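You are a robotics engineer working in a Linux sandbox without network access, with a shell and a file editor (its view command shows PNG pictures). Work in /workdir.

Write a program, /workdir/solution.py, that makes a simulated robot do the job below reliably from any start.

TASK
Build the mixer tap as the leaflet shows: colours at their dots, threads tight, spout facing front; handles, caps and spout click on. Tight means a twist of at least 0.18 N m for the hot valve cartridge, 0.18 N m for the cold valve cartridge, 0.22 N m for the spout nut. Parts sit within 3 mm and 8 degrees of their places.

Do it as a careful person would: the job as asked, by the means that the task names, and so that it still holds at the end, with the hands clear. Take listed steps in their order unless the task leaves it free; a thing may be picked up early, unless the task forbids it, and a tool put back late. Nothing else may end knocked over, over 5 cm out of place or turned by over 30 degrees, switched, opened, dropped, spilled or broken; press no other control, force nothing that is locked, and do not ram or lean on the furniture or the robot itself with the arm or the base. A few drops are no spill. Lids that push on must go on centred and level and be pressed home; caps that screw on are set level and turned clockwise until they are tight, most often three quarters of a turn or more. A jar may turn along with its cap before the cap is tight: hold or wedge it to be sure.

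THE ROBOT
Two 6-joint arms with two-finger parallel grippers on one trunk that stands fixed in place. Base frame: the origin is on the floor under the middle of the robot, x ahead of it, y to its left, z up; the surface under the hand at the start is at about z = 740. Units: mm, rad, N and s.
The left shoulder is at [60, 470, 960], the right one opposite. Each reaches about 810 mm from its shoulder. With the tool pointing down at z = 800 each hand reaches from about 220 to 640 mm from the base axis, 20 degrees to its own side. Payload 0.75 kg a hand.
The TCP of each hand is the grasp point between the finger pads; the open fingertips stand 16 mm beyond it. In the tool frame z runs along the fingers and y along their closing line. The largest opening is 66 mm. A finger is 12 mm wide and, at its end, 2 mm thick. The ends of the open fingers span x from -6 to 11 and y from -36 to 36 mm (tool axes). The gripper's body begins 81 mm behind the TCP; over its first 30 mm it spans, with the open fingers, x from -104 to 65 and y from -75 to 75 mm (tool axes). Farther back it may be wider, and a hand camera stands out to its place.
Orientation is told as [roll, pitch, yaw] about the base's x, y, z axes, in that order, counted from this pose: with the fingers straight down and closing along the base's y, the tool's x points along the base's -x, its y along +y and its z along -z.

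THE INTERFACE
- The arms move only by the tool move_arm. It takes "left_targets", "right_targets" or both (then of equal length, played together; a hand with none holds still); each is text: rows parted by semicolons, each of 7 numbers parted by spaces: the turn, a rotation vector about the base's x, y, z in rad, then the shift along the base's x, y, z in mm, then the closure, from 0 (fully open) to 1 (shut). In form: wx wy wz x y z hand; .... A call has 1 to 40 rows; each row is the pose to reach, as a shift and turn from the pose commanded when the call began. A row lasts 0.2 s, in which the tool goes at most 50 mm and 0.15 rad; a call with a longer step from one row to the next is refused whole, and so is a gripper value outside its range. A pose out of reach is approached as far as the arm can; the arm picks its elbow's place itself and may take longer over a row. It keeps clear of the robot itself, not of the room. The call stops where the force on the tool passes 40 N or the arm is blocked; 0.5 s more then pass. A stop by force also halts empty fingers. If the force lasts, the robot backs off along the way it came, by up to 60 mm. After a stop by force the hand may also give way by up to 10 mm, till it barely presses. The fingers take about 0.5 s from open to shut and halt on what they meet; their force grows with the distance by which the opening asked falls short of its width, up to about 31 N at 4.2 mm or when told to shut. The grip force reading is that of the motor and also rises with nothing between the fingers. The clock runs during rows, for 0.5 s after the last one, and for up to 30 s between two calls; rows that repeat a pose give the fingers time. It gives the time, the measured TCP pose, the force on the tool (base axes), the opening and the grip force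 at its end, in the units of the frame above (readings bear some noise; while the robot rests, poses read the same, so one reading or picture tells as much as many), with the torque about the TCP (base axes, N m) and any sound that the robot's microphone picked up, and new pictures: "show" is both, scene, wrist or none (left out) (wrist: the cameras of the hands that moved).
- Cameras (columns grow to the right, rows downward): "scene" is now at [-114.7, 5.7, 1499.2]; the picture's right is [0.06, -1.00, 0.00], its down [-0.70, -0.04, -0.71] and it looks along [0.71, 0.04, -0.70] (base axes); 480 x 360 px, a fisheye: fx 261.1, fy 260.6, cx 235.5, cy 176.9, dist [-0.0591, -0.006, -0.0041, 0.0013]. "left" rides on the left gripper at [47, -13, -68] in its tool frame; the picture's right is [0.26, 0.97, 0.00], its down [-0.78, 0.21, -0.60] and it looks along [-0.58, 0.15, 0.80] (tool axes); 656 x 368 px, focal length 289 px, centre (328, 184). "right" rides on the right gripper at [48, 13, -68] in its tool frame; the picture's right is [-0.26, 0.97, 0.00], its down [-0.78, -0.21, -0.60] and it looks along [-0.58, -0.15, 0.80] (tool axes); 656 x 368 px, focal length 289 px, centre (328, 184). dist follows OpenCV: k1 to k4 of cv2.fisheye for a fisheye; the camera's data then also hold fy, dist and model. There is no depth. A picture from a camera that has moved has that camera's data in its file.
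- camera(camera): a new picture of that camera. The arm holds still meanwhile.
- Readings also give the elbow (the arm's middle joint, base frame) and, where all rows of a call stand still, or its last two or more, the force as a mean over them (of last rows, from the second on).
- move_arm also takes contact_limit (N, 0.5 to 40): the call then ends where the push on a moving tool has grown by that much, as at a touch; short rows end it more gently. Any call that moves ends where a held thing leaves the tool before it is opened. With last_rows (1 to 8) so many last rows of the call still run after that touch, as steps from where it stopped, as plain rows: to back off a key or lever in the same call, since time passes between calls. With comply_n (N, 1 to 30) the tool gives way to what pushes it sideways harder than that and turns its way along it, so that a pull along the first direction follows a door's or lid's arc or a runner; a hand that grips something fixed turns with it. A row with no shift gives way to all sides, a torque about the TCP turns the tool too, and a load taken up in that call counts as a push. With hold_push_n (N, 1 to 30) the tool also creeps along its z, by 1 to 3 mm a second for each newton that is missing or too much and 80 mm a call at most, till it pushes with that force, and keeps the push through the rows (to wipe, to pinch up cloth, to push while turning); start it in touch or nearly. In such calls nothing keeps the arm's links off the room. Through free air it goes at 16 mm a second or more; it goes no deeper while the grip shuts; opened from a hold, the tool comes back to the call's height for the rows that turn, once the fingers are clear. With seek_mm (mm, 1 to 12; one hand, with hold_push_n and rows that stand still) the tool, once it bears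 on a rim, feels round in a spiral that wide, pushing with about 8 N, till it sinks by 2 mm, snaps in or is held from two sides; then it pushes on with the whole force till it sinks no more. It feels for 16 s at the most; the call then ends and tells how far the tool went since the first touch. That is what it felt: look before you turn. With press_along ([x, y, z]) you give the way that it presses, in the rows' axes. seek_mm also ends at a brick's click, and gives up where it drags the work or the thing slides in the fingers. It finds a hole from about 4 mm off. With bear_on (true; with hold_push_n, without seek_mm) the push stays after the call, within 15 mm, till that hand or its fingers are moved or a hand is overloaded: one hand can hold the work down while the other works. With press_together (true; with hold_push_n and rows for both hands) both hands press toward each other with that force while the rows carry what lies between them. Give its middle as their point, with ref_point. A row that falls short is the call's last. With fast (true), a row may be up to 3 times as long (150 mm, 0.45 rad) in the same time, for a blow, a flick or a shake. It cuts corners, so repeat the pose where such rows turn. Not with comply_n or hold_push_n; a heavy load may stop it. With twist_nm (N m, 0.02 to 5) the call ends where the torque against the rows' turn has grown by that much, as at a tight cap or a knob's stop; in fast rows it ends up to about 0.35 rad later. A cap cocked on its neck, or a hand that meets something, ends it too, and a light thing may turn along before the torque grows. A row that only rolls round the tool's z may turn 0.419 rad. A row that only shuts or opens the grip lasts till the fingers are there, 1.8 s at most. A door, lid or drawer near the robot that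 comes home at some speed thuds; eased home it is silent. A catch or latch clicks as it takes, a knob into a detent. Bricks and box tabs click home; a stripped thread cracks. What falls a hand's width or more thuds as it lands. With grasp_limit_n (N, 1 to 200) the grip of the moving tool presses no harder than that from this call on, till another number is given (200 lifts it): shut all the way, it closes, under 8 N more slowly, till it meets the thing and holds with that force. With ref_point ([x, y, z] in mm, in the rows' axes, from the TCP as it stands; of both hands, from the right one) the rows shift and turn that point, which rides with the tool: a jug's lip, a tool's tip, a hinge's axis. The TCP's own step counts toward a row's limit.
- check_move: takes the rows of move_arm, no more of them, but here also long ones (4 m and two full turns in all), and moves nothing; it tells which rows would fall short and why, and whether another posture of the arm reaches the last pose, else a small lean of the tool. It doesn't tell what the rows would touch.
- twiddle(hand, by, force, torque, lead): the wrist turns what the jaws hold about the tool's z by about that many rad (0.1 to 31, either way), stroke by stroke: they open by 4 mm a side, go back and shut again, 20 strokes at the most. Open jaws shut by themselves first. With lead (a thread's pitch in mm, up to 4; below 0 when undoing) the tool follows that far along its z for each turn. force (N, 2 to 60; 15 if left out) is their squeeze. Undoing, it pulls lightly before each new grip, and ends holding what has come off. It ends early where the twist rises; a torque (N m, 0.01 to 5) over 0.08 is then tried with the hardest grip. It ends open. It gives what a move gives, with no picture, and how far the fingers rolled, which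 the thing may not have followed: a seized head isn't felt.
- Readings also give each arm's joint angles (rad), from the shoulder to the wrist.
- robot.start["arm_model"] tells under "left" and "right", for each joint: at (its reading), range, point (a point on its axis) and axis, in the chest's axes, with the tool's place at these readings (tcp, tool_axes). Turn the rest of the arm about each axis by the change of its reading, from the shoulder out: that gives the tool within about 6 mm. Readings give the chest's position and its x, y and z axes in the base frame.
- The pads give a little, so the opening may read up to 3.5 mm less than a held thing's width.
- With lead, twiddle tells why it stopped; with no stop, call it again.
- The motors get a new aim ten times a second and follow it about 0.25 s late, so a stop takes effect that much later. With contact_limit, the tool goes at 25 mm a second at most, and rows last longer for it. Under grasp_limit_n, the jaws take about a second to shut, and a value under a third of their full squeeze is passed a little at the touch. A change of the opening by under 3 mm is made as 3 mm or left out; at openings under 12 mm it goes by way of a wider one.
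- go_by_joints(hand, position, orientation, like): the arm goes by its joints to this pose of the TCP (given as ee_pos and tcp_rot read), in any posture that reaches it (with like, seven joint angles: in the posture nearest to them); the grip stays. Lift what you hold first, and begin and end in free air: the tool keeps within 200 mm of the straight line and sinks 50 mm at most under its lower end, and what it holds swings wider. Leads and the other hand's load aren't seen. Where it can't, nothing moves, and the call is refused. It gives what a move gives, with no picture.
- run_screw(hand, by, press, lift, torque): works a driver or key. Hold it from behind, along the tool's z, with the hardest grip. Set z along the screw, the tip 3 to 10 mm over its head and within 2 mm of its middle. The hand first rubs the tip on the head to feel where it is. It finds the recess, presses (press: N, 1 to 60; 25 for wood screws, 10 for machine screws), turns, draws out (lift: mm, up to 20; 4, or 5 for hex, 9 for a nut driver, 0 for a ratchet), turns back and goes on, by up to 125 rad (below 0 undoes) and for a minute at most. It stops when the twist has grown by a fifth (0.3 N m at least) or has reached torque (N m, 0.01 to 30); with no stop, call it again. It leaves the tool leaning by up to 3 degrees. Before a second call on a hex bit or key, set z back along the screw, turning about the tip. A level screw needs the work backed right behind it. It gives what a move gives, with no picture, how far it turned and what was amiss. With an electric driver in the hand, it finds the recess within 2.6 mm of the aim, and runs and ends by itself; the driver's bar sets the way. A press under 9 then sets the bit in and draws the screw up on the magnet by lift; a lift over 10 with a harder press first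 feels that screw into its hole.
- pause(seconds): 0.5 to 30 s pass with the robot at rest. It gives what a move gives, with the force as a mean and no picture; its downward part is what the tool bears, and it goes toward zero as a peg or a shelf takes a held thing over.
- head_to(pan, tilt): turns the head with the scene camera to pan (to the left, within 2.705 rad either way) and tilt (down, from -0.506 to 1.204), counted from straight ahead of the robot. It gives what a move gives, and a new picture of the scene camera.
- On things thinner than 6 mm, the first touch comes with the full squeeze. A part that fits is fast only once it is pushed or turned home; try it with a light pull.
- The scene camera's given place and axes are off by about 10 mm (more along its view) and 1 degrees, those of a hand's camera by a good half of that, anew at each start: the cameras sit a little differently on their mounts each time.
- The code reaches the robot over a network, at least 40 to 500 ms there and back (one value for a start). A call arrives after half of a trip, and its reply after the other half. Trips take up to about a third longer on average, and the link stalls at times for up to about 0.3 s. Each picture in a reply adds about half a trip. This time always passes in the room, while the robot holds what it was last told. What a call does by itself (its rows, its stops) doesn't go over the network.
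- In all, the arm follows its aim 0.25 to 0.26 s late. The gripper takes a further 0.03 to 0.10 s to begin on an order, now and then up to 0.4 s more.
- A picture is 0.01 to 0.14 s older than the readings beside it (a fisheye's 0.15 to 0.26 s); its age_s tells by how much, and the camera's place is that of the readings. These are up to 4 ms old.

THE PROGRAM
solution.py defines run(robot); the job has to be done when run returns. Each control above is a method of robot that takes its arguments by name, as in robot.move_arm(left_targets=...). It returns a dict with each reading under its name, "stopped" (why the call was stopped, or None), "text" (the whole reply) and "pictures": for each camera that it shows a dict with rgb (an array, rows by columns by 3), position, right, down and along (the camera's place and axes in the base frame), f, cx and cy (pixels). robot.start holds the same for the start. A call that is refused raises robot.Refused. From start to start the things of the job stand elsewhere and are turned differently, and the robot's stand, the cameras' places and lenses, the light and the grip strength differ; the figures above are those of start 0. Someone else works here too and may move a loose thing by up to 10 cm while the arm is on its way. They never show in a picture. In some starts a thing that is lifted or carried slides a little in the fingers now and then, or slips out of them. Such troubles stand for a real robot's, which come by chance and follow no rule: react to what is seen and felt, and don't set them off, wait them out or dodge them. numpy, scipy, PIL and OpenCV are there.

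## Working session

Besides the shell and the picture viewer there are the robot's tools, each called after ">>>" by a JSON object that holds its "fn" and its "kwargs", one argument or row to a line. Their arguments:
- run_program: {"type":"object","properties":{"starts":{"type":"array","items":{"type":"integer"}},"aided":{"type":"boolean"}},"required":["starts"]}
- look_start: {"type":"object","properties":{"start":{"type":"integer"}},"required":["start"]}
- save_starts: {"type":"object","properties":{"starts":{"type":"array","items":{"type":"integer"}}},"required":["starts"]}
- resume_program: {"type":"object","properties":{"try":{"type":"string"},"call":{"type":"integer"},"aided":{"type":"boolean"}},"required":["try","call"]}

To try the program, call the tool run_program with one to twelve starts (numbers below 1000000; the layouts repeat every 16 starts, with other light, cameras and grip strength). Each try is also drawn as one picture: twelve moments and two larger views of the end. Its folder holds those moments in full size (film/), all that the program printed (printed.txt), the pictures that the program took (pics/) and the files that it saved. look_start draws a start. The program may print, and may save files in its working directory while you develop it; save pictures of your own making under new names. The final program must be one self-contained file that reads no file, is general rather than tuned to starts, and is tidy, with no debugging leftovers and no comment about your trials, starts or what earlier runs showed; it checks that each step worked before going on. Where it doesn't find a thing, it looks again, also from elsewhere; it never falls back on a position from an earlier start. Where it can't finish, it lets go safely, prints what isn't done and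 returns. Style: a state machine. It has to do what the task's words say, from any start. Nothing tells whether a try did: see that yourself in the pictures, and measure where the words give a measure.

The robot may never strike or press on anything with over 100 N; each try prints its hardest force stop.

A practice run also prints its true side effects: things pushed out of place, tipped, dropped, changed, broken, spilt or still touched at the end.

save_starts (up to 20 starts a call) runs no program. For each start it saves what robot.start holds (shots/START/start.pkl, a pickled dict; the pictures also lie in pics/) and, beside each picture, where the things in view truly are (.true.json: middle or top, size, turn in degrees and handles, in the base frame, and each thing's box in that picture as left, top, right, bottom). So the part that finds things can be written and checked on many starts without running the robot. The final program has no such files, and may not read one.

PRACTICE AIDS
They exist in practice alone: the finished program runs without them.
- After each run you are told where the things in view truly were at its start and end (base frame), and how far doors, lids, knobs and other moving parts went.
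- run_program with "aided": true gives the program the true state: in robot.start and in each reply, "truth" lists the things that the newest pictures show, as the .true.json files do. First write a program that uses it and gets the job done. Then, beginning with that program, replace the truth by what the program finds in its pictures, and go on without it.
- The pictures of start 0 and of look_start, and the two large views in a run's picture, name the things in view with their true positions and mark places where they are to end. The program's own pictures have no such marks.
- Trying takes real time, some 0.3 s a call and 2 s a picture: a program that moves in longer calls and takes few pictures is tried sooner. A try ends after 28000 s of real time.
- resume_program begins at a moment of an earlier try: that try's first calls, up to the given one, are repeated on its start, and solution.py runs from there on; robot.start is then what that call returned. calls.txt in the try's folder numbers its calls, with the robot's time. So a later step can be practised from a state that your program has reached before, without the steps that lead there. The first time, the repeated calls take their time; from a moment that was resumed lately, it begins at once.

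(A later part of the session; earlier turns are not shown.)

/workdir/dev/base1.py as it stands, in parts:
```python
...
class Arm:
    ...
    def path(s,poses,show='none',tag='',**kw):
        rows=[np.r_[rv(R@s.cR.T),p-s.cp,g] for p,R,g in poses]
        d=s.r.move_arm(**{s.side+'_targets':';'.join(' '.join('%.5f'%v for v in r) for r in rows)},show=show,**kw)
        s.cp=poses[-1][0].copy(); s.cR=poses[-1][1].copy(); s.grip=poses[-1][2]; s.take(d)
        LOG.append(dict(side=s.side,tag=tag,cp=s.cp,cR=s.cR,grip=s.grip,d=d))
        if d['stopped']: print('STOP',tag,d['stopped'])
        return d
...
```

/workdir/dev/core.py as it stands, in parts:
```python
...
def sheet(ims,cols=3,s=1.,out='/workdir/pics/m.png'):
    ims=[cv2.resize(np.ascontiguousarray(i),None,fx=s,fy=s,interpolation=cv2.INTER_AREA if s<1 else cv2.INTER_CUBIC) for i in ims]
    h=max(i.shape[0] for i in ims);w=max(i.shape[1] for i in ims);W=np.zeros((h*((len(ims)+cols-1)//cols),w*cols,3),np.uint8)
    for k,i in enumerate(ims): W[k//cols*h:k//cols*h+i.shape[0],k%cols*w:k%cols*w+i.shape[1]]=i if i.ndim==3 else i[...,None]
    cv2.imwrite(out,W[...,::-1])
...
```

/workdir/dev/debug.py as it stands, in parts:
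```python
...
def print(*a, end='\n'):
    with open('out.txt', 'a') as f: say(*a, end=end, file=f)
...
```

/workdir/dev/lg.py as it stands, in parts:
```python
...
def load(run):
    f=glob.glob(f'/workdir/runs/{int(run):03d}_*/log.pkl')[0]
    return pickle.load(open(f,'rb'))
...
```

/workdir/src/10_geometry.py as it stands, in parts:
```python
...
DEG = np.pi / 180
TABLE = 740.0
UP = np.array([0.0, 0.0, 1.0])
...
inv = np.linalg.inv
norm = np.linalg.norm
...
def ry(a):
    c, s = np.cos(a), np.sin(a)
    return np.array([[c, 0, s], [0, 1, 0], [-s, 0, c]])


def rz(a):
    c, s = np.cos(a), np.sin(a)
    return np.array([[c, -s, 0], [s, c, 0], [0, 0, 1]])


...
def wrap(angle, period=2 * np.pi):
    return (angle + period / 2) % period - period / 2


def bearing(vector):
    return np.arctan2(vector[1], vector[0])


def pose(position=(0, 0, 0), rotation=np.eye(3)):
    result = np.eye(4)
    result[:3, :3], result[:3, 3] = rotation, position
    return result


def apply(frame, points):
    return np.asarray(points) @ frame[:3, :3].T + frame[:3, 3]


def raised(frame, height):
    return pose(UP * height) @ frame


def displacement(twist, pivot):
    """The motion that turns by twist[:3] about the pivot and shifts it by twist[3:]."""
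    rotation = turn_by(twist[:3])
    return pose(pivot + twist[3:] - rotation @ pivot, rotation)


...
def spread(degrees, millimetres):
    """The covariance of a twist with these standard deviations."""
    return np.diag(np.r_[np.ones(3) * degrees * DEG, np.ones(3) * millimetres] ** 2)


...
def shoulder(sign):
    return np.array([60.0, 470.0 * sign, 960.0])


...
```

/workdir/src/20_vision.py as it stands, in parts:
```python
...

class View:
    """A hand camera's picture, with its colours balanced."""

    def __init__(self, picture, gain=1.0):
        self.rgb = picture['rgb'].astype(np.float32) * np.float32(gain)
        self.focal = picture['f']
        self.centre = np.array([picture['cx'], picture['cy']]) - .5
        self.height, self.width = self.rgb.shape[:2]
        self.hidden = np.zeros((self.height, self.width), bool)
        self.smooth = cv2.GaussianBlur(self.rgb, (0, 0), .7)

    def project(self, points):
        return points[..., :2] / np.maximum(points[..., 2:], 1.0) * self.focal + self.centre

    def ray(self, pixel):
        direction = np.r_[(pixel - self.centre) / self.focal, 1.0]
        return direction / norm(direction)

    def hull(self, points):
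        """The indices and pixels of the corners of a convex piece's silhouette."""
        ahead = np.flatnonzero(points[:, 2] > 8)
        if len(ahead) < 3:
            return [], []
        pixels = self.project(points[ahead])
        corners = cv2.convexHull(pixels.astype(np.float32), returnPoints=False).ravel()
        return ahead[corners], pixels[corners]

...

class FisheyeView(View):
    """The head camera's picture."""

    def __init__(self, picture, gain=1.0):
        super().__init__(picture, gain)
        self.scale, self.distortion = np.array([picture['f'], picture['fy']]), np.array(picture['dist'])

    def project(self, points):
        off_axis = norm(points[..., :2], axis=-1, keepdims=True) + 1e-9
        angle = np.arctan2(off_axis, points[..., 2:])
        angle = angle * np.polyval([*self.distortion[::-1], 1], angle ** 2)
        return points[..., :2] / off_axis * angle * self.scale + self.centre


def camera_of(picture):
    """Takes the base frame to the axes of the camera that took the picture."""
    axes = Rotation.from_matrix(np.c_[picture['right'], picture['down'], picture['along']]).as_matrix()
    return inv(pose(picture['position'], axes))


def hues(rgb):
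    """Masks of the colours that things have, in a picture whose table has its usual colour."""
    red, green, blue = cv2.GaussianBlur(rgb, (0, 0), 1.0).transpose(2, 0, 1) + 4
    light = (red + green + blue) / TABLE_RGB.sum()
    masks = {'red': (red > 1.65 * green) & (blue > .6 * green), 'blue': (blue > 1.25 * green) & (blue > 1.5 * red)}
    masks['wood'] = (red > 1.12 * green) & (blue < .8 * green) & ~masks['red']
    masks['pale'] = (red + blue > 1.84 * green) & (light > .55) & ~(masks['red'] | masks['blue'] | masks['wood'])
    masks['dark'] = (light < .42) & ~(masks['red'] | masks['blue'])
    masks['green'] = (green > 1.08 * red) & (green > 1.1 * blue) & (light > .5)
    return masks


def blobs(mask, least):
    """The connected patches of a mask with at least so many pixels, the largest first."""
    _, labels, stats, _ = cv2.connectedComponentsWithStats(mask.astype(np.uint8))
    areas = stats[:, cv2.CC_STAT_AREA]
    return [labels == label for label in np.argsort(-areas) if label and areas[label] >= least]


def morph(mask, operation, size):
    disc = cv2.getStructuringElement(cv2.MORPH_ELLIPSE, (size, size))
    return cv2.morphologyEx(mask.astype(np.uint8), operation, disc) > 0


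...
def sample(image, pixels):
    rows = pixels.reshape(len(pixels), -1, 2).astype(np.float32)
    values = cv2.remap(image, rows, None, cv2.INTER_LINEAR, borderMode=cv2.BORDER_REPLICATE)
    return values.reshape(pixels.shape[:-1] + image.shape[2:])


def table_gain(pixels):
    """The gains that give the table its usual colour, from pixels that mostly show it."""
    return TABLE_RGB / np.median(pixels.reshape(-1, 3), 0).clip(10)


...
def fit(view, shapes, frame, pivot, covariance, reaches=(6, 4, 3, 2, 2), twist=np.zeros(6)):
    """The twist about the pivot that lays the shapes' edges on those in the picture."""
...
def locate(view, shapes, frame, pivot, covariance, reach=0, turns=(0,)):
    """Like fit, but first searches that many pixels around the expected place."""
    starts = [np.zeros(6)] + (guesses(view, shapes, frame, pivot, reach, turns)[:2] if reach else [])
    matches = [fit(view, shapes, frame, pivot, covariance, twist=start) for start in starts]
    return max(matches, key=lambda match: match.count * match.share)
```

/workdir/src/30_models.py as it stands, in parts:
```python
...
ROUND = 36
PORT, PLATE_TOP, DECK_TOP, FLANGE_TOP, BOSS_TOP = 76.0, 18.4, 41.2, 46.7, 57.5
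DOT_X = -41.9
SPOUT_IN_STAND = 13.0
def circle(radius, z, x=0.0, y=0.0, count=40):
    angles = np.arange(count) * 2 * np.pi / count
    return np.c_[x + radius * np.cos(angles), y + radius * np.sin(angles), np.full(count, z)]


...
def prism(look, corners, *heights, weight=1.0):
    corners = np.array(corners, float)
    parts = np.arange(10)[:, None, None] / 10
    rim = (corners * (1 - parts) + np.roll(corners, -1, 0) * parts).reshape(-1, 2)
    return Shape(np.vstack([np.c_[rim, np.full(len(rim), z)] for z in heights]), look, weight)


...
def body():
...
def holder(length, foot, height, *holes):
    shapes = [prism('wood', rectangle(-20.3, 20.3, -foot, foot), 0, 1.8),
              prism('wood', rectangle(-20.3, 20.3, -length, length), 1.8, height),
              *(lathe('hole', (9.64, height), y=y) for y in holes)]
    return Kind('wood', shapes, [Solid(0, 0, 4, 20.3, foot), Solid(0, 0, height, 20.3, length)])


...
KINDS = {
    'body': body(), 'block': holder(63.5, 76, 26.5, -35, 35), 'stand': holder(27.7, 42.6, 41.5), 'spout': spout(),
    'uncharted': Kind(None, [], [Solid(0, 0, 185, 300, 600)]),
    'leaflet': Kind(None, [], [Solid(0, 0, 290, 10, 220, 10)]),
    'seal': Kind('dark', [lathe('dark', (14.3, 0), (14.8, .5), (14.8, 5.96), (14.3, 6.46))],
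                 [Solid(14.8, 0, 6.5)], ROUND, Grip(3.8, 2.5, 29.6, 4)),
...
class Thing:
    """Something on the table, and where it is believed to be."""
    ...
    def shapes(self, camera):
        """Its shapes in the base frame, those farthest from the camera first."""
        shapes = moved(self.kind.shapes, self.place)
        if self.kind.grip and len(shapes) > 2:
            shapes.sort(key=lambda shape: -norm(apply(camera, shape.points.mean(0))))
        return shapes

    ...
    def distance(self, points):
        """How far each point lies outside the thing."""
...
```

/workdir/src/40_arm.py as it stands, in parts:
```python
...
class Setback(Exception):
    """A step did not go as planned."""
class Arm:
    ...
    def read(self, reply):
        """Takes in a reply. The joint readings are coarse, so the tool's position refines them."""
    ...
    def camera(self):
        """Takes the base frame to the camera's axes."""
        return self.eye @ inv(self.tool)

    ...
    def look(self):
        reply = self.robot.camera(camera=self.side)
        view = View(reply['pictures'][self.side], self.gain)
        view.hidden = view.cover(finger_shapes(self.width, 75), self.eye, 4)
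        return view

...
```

View /workdir/pics/m.png

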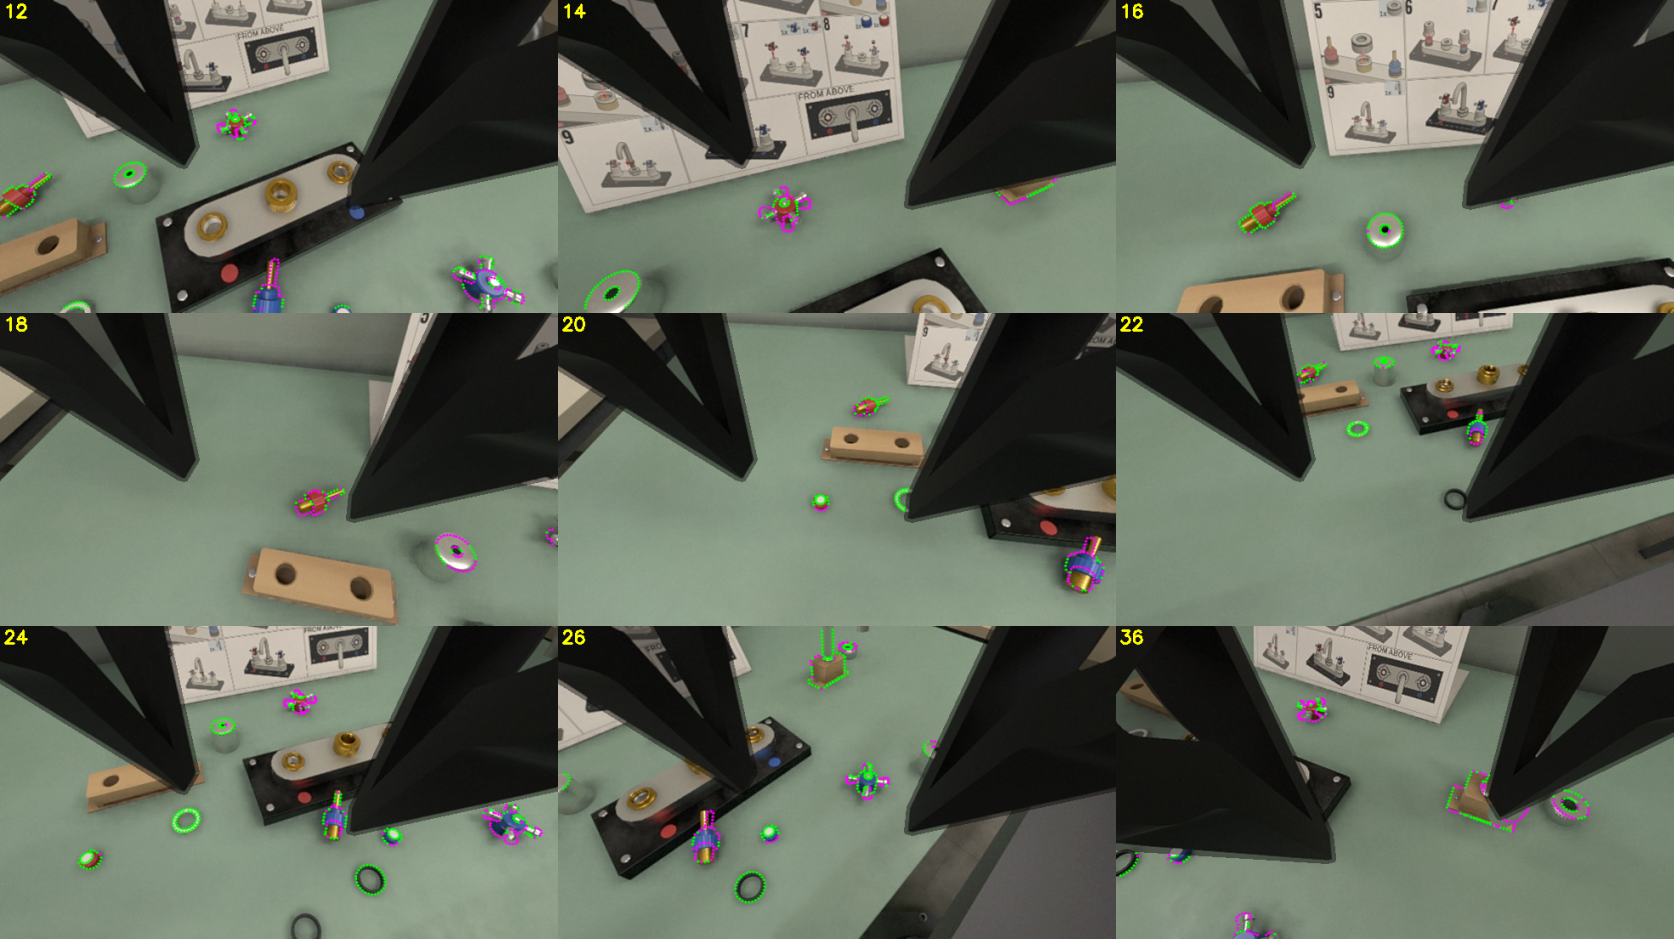

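```bash
cd /workdir; cp -r src /workdir/dev/src_ctx1; python3 - <<'E'
import re
p='/workdir/src/20_vision.py'; s=open(p).read()
a=s.index('class View:'); b=s.index('    def project(self, points):')
s=s[:a]+'''class View:
    """A pinhole camera's picture, with its colours balanced."""

    def __init__(self, rgb, focal, centre):
        self.rgb, self.focal, self.centre = np.float32(rgb), focal, np.array(centre)
        self.height, self.width = self.rgb.shape[:2]
        self.hidden = np.zeros((self.height, self.width), bool)
        self.smooth = cv2.GaussianBlur(self.rgb, (0, 0), .7)

'''+s[b:]
a=s.index('class FisheyeView'); b=s.index('def camera_of')
s=s[:a]+s[b:]
s=s.replace('''def hues(rgb):''','''def plan_view(picture, scale=3.0):
    """The head camera's fisheye picture redrawn as by a camera that looks straight down, and that camera."""
    grid = np.dstack([*np.mgrid[930:150:-scale, 700:-700:-scale]])
    seen = apply(camera_of(picture), np.dstack([grid, np.full(grid.shape[:2], TABLE)]))
    off_axis = norm(seen[..., :2], axis=-1, keepdims=True) + 1e-9
    angle = np.arctan2(off_axis, seen[..., 2:])
    angle *= np.polyval([*picture['dist'][::-1], 1], angle ** 2)
    pixels = seen[..., :2] / off_axis * angle * [picture['f'], picture['fy']] + [picture['cx'], picture['cy']] - .5
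    rgb, (x, y, z) = sample(picture['rgb'], pixels), picture['position']
    middle = (np.abs(grid - [500, 0]) < [200, 400]).all(2)
    view = View(rgb * table_gain(rgb[middle]), (z - TABLE) / scale, (grid[0, 0] - [x, y])[::-1] / scale)
    return view, inv(pose([x, y, z], np.array([[0, -1, 0], [-1, 0, 0], [0, 0, -1]])))


def hues(rgb):''')
s=s.replace('''    def hull(self, points):''','''    def on_level(self, pixels, camera, z):
        """Where the rays through these pixels meet a level plane."""
        eye = inv(camera)
        rays = np.insert((pixels - self.centre) / self.focal, 2, 1, axis=-1) @ eye[:3, :3].T
        return eye[:3, 3] + rays * (z - eye[2, 3]) / np.minimum(rays[..., 2:], -1e-3)

    def hull(self, points):''')
s=s.replace('''def morph(mask''','''def pixels_of(mask):
    return np.argwhere(mask)[:, ::-1]


def morph(mask''')
open(p,'w').write(s)
p='/workdir/src/40_arm.py'; s=open(p).read()
s=s.replace('''        reply = self.robot.camera(camera=self.side)
        view = View(reply['pictures'][self.side], self.gain)
''','''        picture = self.robot.camera(camera=self.side)['pictures'][self.side]
        view = View(picture['rgb'] * self.gain, picture['f'], [picture['cx'] - .5, picture['cy'] - .5])
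''')
open(p,'w').write(s)
E
cat > src/50_bench.py <<'E'
# ---------------------------------------------------------------- what is on the table

INVENTORY = {name: 2 if name in ('seal', 'shroud') else 1 for name, kind in KINDS.items() if kind.hue}
LEAFLET_LEAN = 22 * DEG


def upright(place):
    return place[2, 2] > .9


def lying(spot, direction, kind):
    """The pose of a part on its side, with its top pointing in that direction."""
    axes = rz(direction) @ ry(np.pi / 2)
    return pose(spot + kind.solids[0].radius * UP - axes @ kind.middle, axes)


def resting_poses(name, spot):
    """The ways in which a thing may rest at a spot of the table."""
    if 'cartridge' in name:
        return [lying(spot, direction, KINDS[name]) for direction in np.arange(0, 360, 24) * DEG]
    return [pose(spot, rz(yaw * DEG)) for yaw in ((0, 22, 45, 67) if 'handle' in name else (0,))]


def leeway(thing, shift):
    """How far a thing on the table may be from where it is believed to be."""
    if not upright(thing.place):
        tip = np.r_[np.cross(UP, thing.place[:3, 2]) * 4 * DEG, 0, 0, 0]
        return spread([.01, .01, 10], [shift, shift, .5]) + np.outer(tip, tip)
    yaw = {ROUND: .01, 4: 12, 1: 3}[thing.kind.symmetry]
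    return spread([.01, .01, yaw], [shift, shift, .2])


class Bench:
    """The table and what is known to be on it."""

    def __init__(self, view, camera):
        """Finds the table and what is fixed on it in the head camera's plan view."""
        masks = hues(view.rgb)
        green = blobs(morph(masks['green'], cv2.MORPH_OPEN, 7), 5000)
        if not green:
            raise Setback('the table was not seen')
        self.edge = cv2.convexHull(np.float32(view.on_level(pixels_of(green[0]), camera, TABLE)[:, :2]))[:, 0]
        self.things = []
        covered = morph(self.table(view, camera) & ~masks['green'], cv2.MORPH_CLOSE, 3)
        for blob in blobs(morph(covered, cv2.MORPH_OPEN, 23), 1700):
            if masks['pale'][blob].mean() > .4:
                self.add_leaflet(view.on_level(pixels_of(blob), camera, TABLE))
            elif masks['dark'][blob].mean() > .3:
                self.add_fixture(view, camera, blob, {'body': 275})
        for blob in blobs(morph(masks['wood'] & self.bare(view, camera), cv2.MORPH_OPEN, 7), 150):
            self.add_fixture(view, camera, blob, {'block': 150, 'stand': 75})
        for name in 'body', 'stand', 'leaflet':
            if len(self.named(name)) != 1:
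                raise Setback(f'the {name} was not seen')
        self.body = self.named('body')[0]
        self.things.append(Thing('spout', raised(self.named('stand')[0].place, SPOUT_IN_STAND)))
        dots = apply(camera @ self.body.place, [[DOT_X, y, PLATE_TOP] for y in (PORT, -PORT)])
        redness = sample(view.smooth, view.project(dots)) @ [1, 0, -1]
        self.hot = PORT * np.sign(redness[0] - redness[1])

    def add_leaflet(self, points):
        y = np.unique(points[:, 1])
        x = np.array([points[points[:, 1] == column, 0].min() for column in y])
        foot = x < np.percentile(x, 30) + 25
        for slack in 20, 10, 10:
            slope, offset = np.polyfit(y[foot], x[foot], 1)
            foot = np.abs(x - slope * y - offset) < slack
        middle = (y[foot].min() + y[foot].max()) / 2
        axes = rz(-np.arctan(slope)) @ ry(LEAFLET_LEAN)
        self.things.append(Thing('leaflet', pose([slope * middle + offset, middle, TABLE], axes)))

    def add_fixture(self, view, camera, blob, lengths):
        """Adds the one of some oblong things, with these lengths, that a patch shows."""
        points = view.on_level(pixels_of(blob), camera, TABLE + 14)[:, :2]
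        name = min(lengths, key=lambda name: abs(lengths[name] - np.ptp(points[:, 1])))
        middle, _, angle = cv2.minAreaRect(np.float32(points))
        thing = Thing(name, pose([*middle, TABLE], rz(wrap(angle * DEG, np.pi / 2))))
        match = fit(view, thing.shapes(camera), camera, thing.middle, spread([.001, .001, 3], [12, 12, .001]))
        if match.share > .4 and abs(lengths[name] - np.ptp(points[:, 1])) < 50:
            thing.place = displacement(match.twist * [0, 0, 1, 1, 1, 0], thing.middle) @ thing.place
            self.things.append(thing)

    def inside(self, point):
        """How far a point lies within the table's edge."""
        return cv2.pointPolygonTest(self.edge, (float(point[0]), float(point[1])), True)

    def named(self, name):
        return [thing for thing in self.things if thing.name == name]

    def loose(self):
        return [thing for thing in self.things if thing.kind.grip and not thing.fitted]

    def missing(self):
        return [name for name, count in INVENTORY.items() if len(self.named(name)) < count]

    def cover(self, view, camera, but=None, margin=3):
        """The pixels that known things take up."""
        shells = [shape for thing in self.things if thing is not but for shape in thing.shells()]
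        return view.cover(shells, camera, margin)

    def table(self, view, camera):
        return morph(view.cover([prism('dark', self.edge, TABLE)], camera), cv2.MORPH_ERODE, 9)

    def bare(self, view, camera, margin=3):
        """The pixels in which nothing known hides the table."""
        return self.table(view, camera) & ~view.hidden & ~self.cover(view, camera, margin=margin)

    def clues(self, view, camera):
        """The spots where the plan view shows something unknown. Forgets the parts that have left their places."""
        red, green, blue = view.smooth.transpose(2, 0, 1)
        dimmed = green < .75 * cv2.medianBlur(np.uint8(green.clip(0, 255)), 31)
        odd = (np.maximum(red, blue) > .96 * green) | dimmed
        for thing in self.loose():
            area = view.cover(thing.shells(), camera, 1)
            if thing.kind.hue and odd[area].mean() < .12:
                self.things.remove(thing)
        patches = blobs(morph(odd & self.bare(view, camera), cv2.MORPH_CLOSE, 5), 14)
        spots = [view.on_level(pixels_of(patch).mean(0), camera, TABLE + 8) for patch in patches if patch.sum() < 900]
        return [spot for spot in spots if min(norm(spot - shoulder(sign)) for sign in (1, -1)) < 850]

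    def discover(self, view, camera):
        """Adds the missing parts that a hand camera's picture shows on the table."""
        free = self.bare(view, camera, 5)
        if free.sum() < 3000:
            return
        masks = hues(view.rgb * table_gain(view.rgb[free]))
        for hue in 'red', 'blue', 'pale', 'dark':
            for blob in blobs(morph(masks[hue] & free, cv2.MORPH_CLOSE, 5), 40)[:8]:
                names = [name for name in self.missing() if KINDS[name].hue == hue]
                thing = self.identify(view, camera, blob & free, names) if free[blob].mean() > .5 else None
                if thing:
                    self.things.append(thing)
                    free &= ~view.cover(thing.shells(), camera, 5)

    def identify(self, view, camera, blob, names):
        """The part whose outline best fits a patch of colour, if any does."""
        pixels, best, found = pixels_of(blob), .55, None
        for name in names:
            height = 13 if 'cartridge' in name else .7 * max(solid.high for solid in KINDS[name].solids)
            spot = view.on_level((pixels.min(0) + pixels.max(0)) / 2, camera, TABLE + height) - height * UP
            if norm(apply(camera, spot)) > 360:
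                continue
            for place in resting_poses(name, spot):
                thing = Thing(name, place)
                match = locate(view, thing.shapes(camera), camera, thing.middle, leeway(thing, 6),
                               0 if 'cartridge' in name else 14)
                thing.place = displacement(match.twist, thing.middle) @ place
                area = view.cover(thing.shells(), camera, 2)
                whole = not (area & view.hidden).any() and not area[[0, -1]].any() and not area[:, [0, -1]].any()
                apart = all(other.distance(thing.middle[None]) > 8 for other in self.things)
                score = match.share * area[blob].mean() ** .5 * whole * apart
                if score > best:
                    best, found = score, thing
        return found
E
sed -i "s/return Kind('wood', shapes/return Kind(None, shapes/" src/30_models.py
cat > dev/t32.py <<'E'
exec(open('/workdir/dev/core.py').read())
ims=[]
runs=sorted(glob.glob('/workdir/runs/02[5-9]_*')); seen=set()
for d in runs:
    if not os.path.exists(d+'/log.pkl') or d.split('_')[-1] in seen: continue
    L=[e for e in pickle.load(open(d+'/log.pkl','rb')) if e['name']=='head_to']
    if not L: continue
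    seen.add(d.split('_')[-1])
    p=L[0]['d']['pictures']['scene']
    if p['rgb'].ndim<3: p['rgb']=cv2.imdecode(p['rgb'],1)
    v,cam=plan_view(p)
    try: b=Bench(v,cam)
    except Setback as e: print(d,e); ims.append(v.rgb.clip(0,255).astype(np.uint8)); continue
    c=b.clues(v,cam); B=inv(b.body.place)
    print(d[-10:],b.hot,len(c),b.body.place[:2,3],round(bearing(b.body.place[:,0])/DEG,1),[(t.name,apply(B,t.place[:3,3])[:2].round(),round(bearing(t.place[:,0])/DEG,1)) for t in b.things if t.name in('block','stand')])
    im=v.rgb.clip(0,255).astype(np.uint8); im[~b.bare(v,cam)]//=2
    for s in c: cv2.circle(im,tuple(v.project(apply(cam,s)).round().astype(int).tolist()),9,(255,255,0),1)
    ims.append(im)
sheet(ims,4,1)
E
python3 dev/t32.py
```

```text
027_start0 76.0 12 [498.28 110.85] 0.6 [('block', array([ 61., 276.]), np.float64(0.8)), ('stand', array([  92., -316.]), np.float64(-0.5))]
027_start1 76.0 13 [ 487.77 -146.43] -0.5 [('block', array([ 59., 269.]), np.float64(0.0)), ('stand', array([  84., -302.]), np.float64(-21.5))]
27_start10 76.0 10 [436.29  92.66] -0.2 [('block', array([ 61., 267.]), np.float64(-0.0)), ('stand', array([  88., -307.]), np.float64(-0.4))]
27_start13 76.0 11 [548.09 -16.78] -0.2 [('block', array([ 61., 272.]), np.float64(0.2)), ('stand', array([  91., -316.]), np.float64(-6.0))]
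/workdir/runs/027_start14 the stand was not seen
027_start2 76.0 12 [496.51  60.8 ] -0.1 [('block', array([ 62., 277.]), np.float64(0.0)), ('stand', array([  94., -322.]), np.float64(-0.5))]
027_start3 76.0 12 [479.25  65.42] -0.3 [('block', array([ 58., 268.]), np.float64(-0.4)), ('stand', array([  88., -303.]), np.float64(-0.3))]
027_start5 76.0 11 [500.6   95.92] 0.1 [('block', array([ 60., 272.]), np.float64(0.5)), ('stand', array([  89., -314.]), np.float64(-0.0))]
027_start6 76.0 14 [505.09 -20.36] -1.1 [('block', array([ 62., 270.]), np.float64(-1.7)), ('stand', array([  91., -312.]), np.float64(-1.5))]
/workdir/runs/027_start7 the stand was not seen
/workdir/runs/027_start8 the stand was not seen
027_start9 76.0 13 [498.84 105.37] -0.3 [('block', array([ 62., 272.]), np.float64(-1.1)), ('stand', array([  89., -313.]), np.float64(-0.3))]
```

View /workdir/pics/m.png

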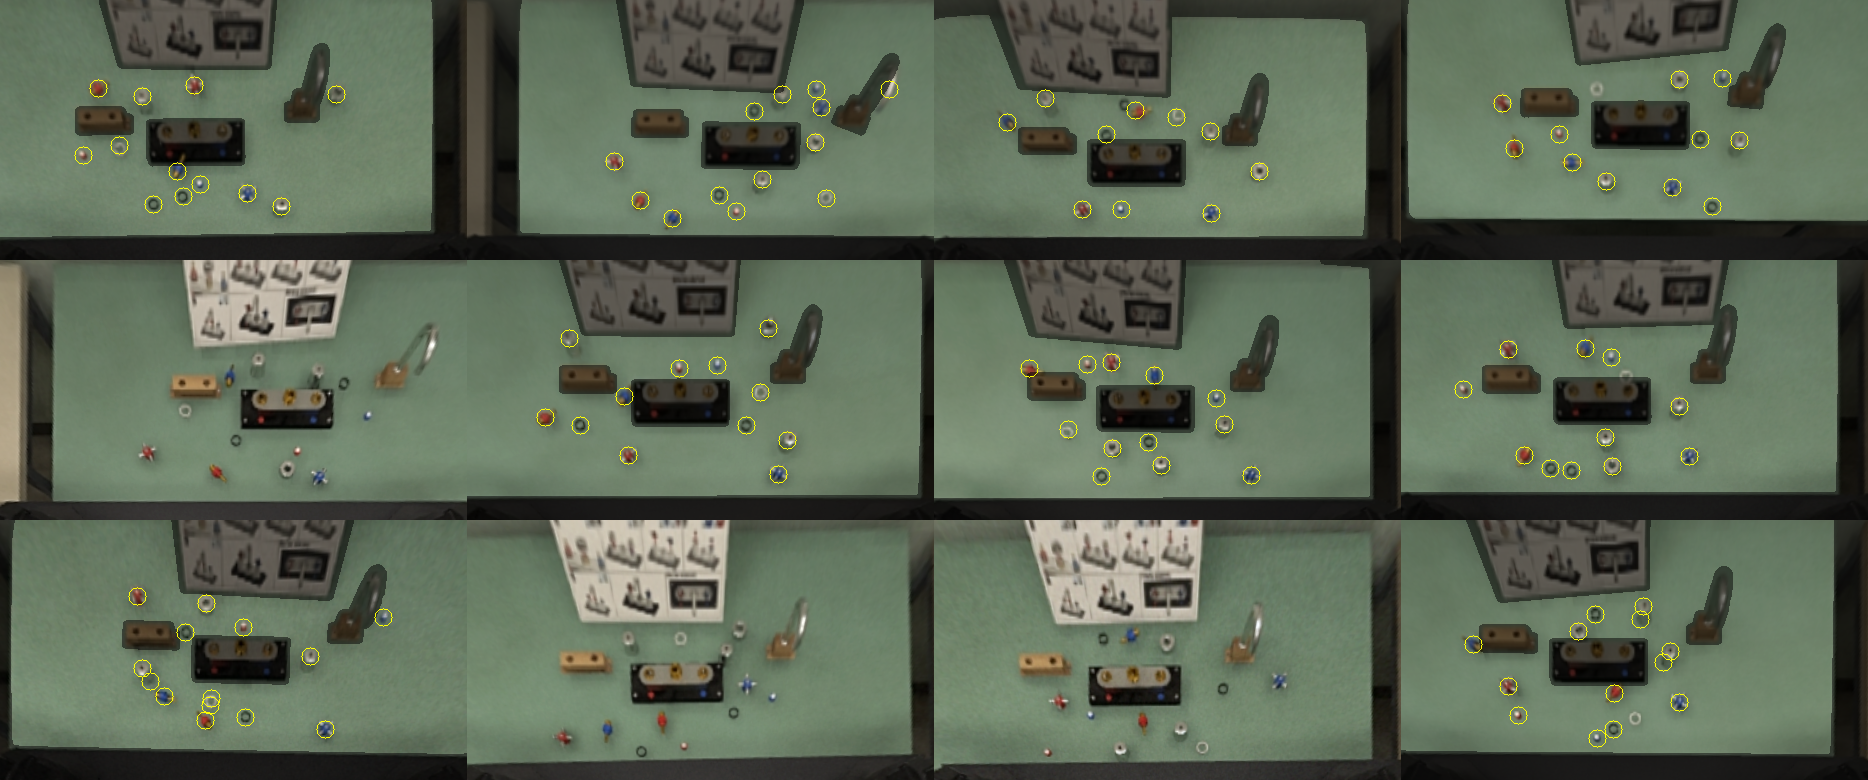

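```bash
cd /workdir; python3 - <<'E'
p='/workdir/src/50_bench.py'; s=open(p).read()
s=s.replace('''        middle, _, angle = cv2.minAreaRect(np.float32(points))
        thing = Thing(name, pose([*middle, TABLE], rz(wrap(angle * DEG, np.pi / 2))))
        match = fit(view, thing.shapes(camera), camera, thing.middle, spread([.001, .001, 3], [12, 12, .001]))
        if match.share > .4 and''','''        thing = Thing(name, pose([*(points.min(0) + points.max(0)) / 2, TABLE]))
        match = locate(view, thing.shapes(camera), camera, thing.middle, spread([.001, .001, 2], [12, 12, .001]), 6)
        print(name, round(match.share,2), match.twist, np.ptp(points[:, 1]))
        if match.share > .3 and''')
s=s.replace('''        dimmed = green < .75 * cv2.medianBlur(np.uint8(green.clip(0, 255)), 31)
        odd = (np.maximum(red, blue) > .96 * green) | dimmed
''','''        usual = cv2.medianBlur(np.uint8(view.smooth.clip(0, 255)), 31) + 1.0
        ratio = view.smooth / usual
        odd = (ratio.max(2) > 1.13) | (ratio.min(2) < .75)
''').replace('''        red, green, blue = view.smooth.transpose(2, 0, 1)
''','')
open(p,'w').write(s)
E
python3 dev/t32.py
```

```text
body 0.85 [ 0.   -0.    0.01  7.47 -0.53  0.  ] 267.8910573452747
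block 0.9 [-0.   -0.    0.01 -2.15  5.09  0.  ] 144.2490308782248
stand 0.69 [ 0.   -0.   -0.01  0.84 -3.25  0.  ] 73.59644432562493
027_start0 76.0 16 [498.28 110.85] 0.5 [('block', array([ 61., 276.]), np.float64(0.6)), ('stand', array([  92., -316.]), np.float64(-0.3))]
body 0.85 [ 0.   -0.   -0.01  2.9   1.26 -0.  ] 262.0033417992247
block 0.99 [-0.   -0.   -0.   -0.55  1.92 -0.  ] 138.36131533217483
stand 0.71 [ 0.   -0.   -0.   -3.14 -4.49  0.  ] 79.48415987167493
027_start1 76.0 13 [ 487.82 -146.42] -0.5 [('block', array([ 59., 269.]), np.float64(-0.0)), ('stand', array([  86., -305.]), np.float64(-0.2))]
body 0.85 [-0.   -0.   -0.    2.86 -1.08 -0.  ] 262.00467726847523
block 0.97 [ 0.    0.    0.   -0.35  3.99  0.  ] 144.24976613657628
stand 0.65 [ 0.   -0.   -0.    2.82 -3.81  0.  ] 70.6529466791394
27_start10 76.0 12 [436.27  92.64] -0.2 [('block', array([ 61., 267.]), np.float64(0.1)), ('stand', array([  88., -307.]), np.float64(-0.2))]
body 0.89 [-0.   -0.   -0.    1.34  1.38  0.  ] 267.8924228250702
block 0.79 [-0.   -0.    0.01 -1.4   4.34  0.  ] 141.30589335827872
stand 0.88 [-0.   -0.   -0.01 -4.38 -1.38 -0.  ] 82.42843779232925
27_start13 76.0 14 [548.09 -16.78] -0.2 [('block', array([ 61., 273.]), np.float64(0.3)), ('stand', array([  93., -316.]), np.float64(-0.7))]
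body 0.94 [-0.   -0.    0.    1.93  0.32  0.  ] 267.89310529128807
block 0.89 [-0.   -0.    0.01 -2.85  1.45  0.  ] 141.30625334045965
stand 0.88 [-0.   -0.   -0.   -3.77 -3.9  -0.  ] 85.37252805986105
27_start14 76.0 14 [ 478.03 -156.2 ] 0.1 [('block', array([ 59., 270.]), np.float64(0.5)), ('stand', array([  89., -311.]), np.float64(-0.2))]
body 0.64 [ 0.    0.   -0.   -0.26  0.97  0.  ] 276.72333600641537
block 0.82 [ 0.    0.   -0.   -2.24  7.2   0.  ] 147.1932638331997
stand 0.88 [-0.   -0.   -0.   -8.42 -3.22 -0.  ] 76.54049719326386
027_start2 76.0 14 [496.45  60.83] -0.1 [('block', array([ 62., 277.]), np.float64(-0.0)), ('stand', array([  94., -322.]), np.float64(-0.2))]
body 0.84 [-0.    0.   -0.01  3.16 -0.37 -0.  ] 259.06014434643146
block 0.92 [-0.   -0.   -0.   -7.78  3.8  -0.  ] 144.24939855653565
stand 0.76 [ 0.   -0.   -0.    1.39 -5.    0.  ] 73.5966319165999
027_start3 76.0 13 [479.25  65.38] -0.3 [('block', array([ 58., 268.]), np.float64(-0.0)), ('stand', array([  88., -303.]), np.float64(-0.2))]
body 0.87 [ 0.   -0.    0.    0.92  0.72  0.  ] 264.94855004677265
block 0.84 [ 0.   -0.    0.01 -1.64  5.16  0.  ] 147.19363891487376
stand 0.76 [-0.   -0.   -0.   -1.13 -5.17  0.  ] 73.59681945743688
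027_start5 76.0 13 [500.56  95.91] 0.0 [('block', array([ 59., 272.]), np.float64(0.4)), ('stand', array([  89., -314.]), np.float64(-0.0))]
body 0.9 [-0.    0.   -0.02  2.47 -0.74  0.  ] 264.9478748997594
block 0.88 [-0.   -0.   -0.02 -0.85  4.2  -0.  ] 138.36166800320777
stand 0.88 [-0.   -0.   -0.01 -8.16 -3.97 -0.  ] 79.48436246992782
027_start6 76.0 14 [505.06 -20.36] -1.1 [('block', array([ 62., 270.]), np.float64(-1.1)), ('stand', array([  91., -312.]), np.float64(-0.6))]
body 0.9 [ 0.   -0.    0.02  1.23  1.12  0.  ] 264.9465240641711
block 0.97 [-0.    0.    0.03  0.23  5.21  0.  ] 144.24866310160428
stand 0.84 [ 0.   -0.   -0.   -5.82 -5.02 -0.  ] 76.54010695187165
027_start7 76.0 14 [436.1   69.81] 1.1 [('block', array([ 61., 272.]), np.float64(1.4)), ('stand', array([  92., -311.]), np.float64(-0.2))]
body 0.94 [-0.    0.    0.01  2.31  1.65 -0.  ] 264.9478748997594
block 0.9 [ 0.    0.    0.   -1.97  4.79  0.  ] 144.2493985565356
stand 0.7 [-0.   -0.    0.01  1.3  -4.03  0.  ] 76.54049719326383
027_start8 76.0 18 [428.36  96.84] 0.6 [('block', array([ 59., 269.]), np.float64(0.2)), ('stand', array([  91., -313.]), np.float64(0.3))]
body 0.9 [ 0.   -0.   -0.    5.09 -0.11  0.  ] 267.89105734527465
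block 0.97 [ 0.   -0.   -0.02 -0.3   4.87  0.  ] 141.3051731051998
stand 0.81 [ 0.   -0.   -0.   -7.31 -4.11 -0.  ] 73.59644432562493
027_start9 76.0 14 [498.85 105.38] -0.3 [('block', array([ 63., 272.]), np.float64(-0.9)), ('stand', array([  89., -313.]), np.float64(-0.2))]
```

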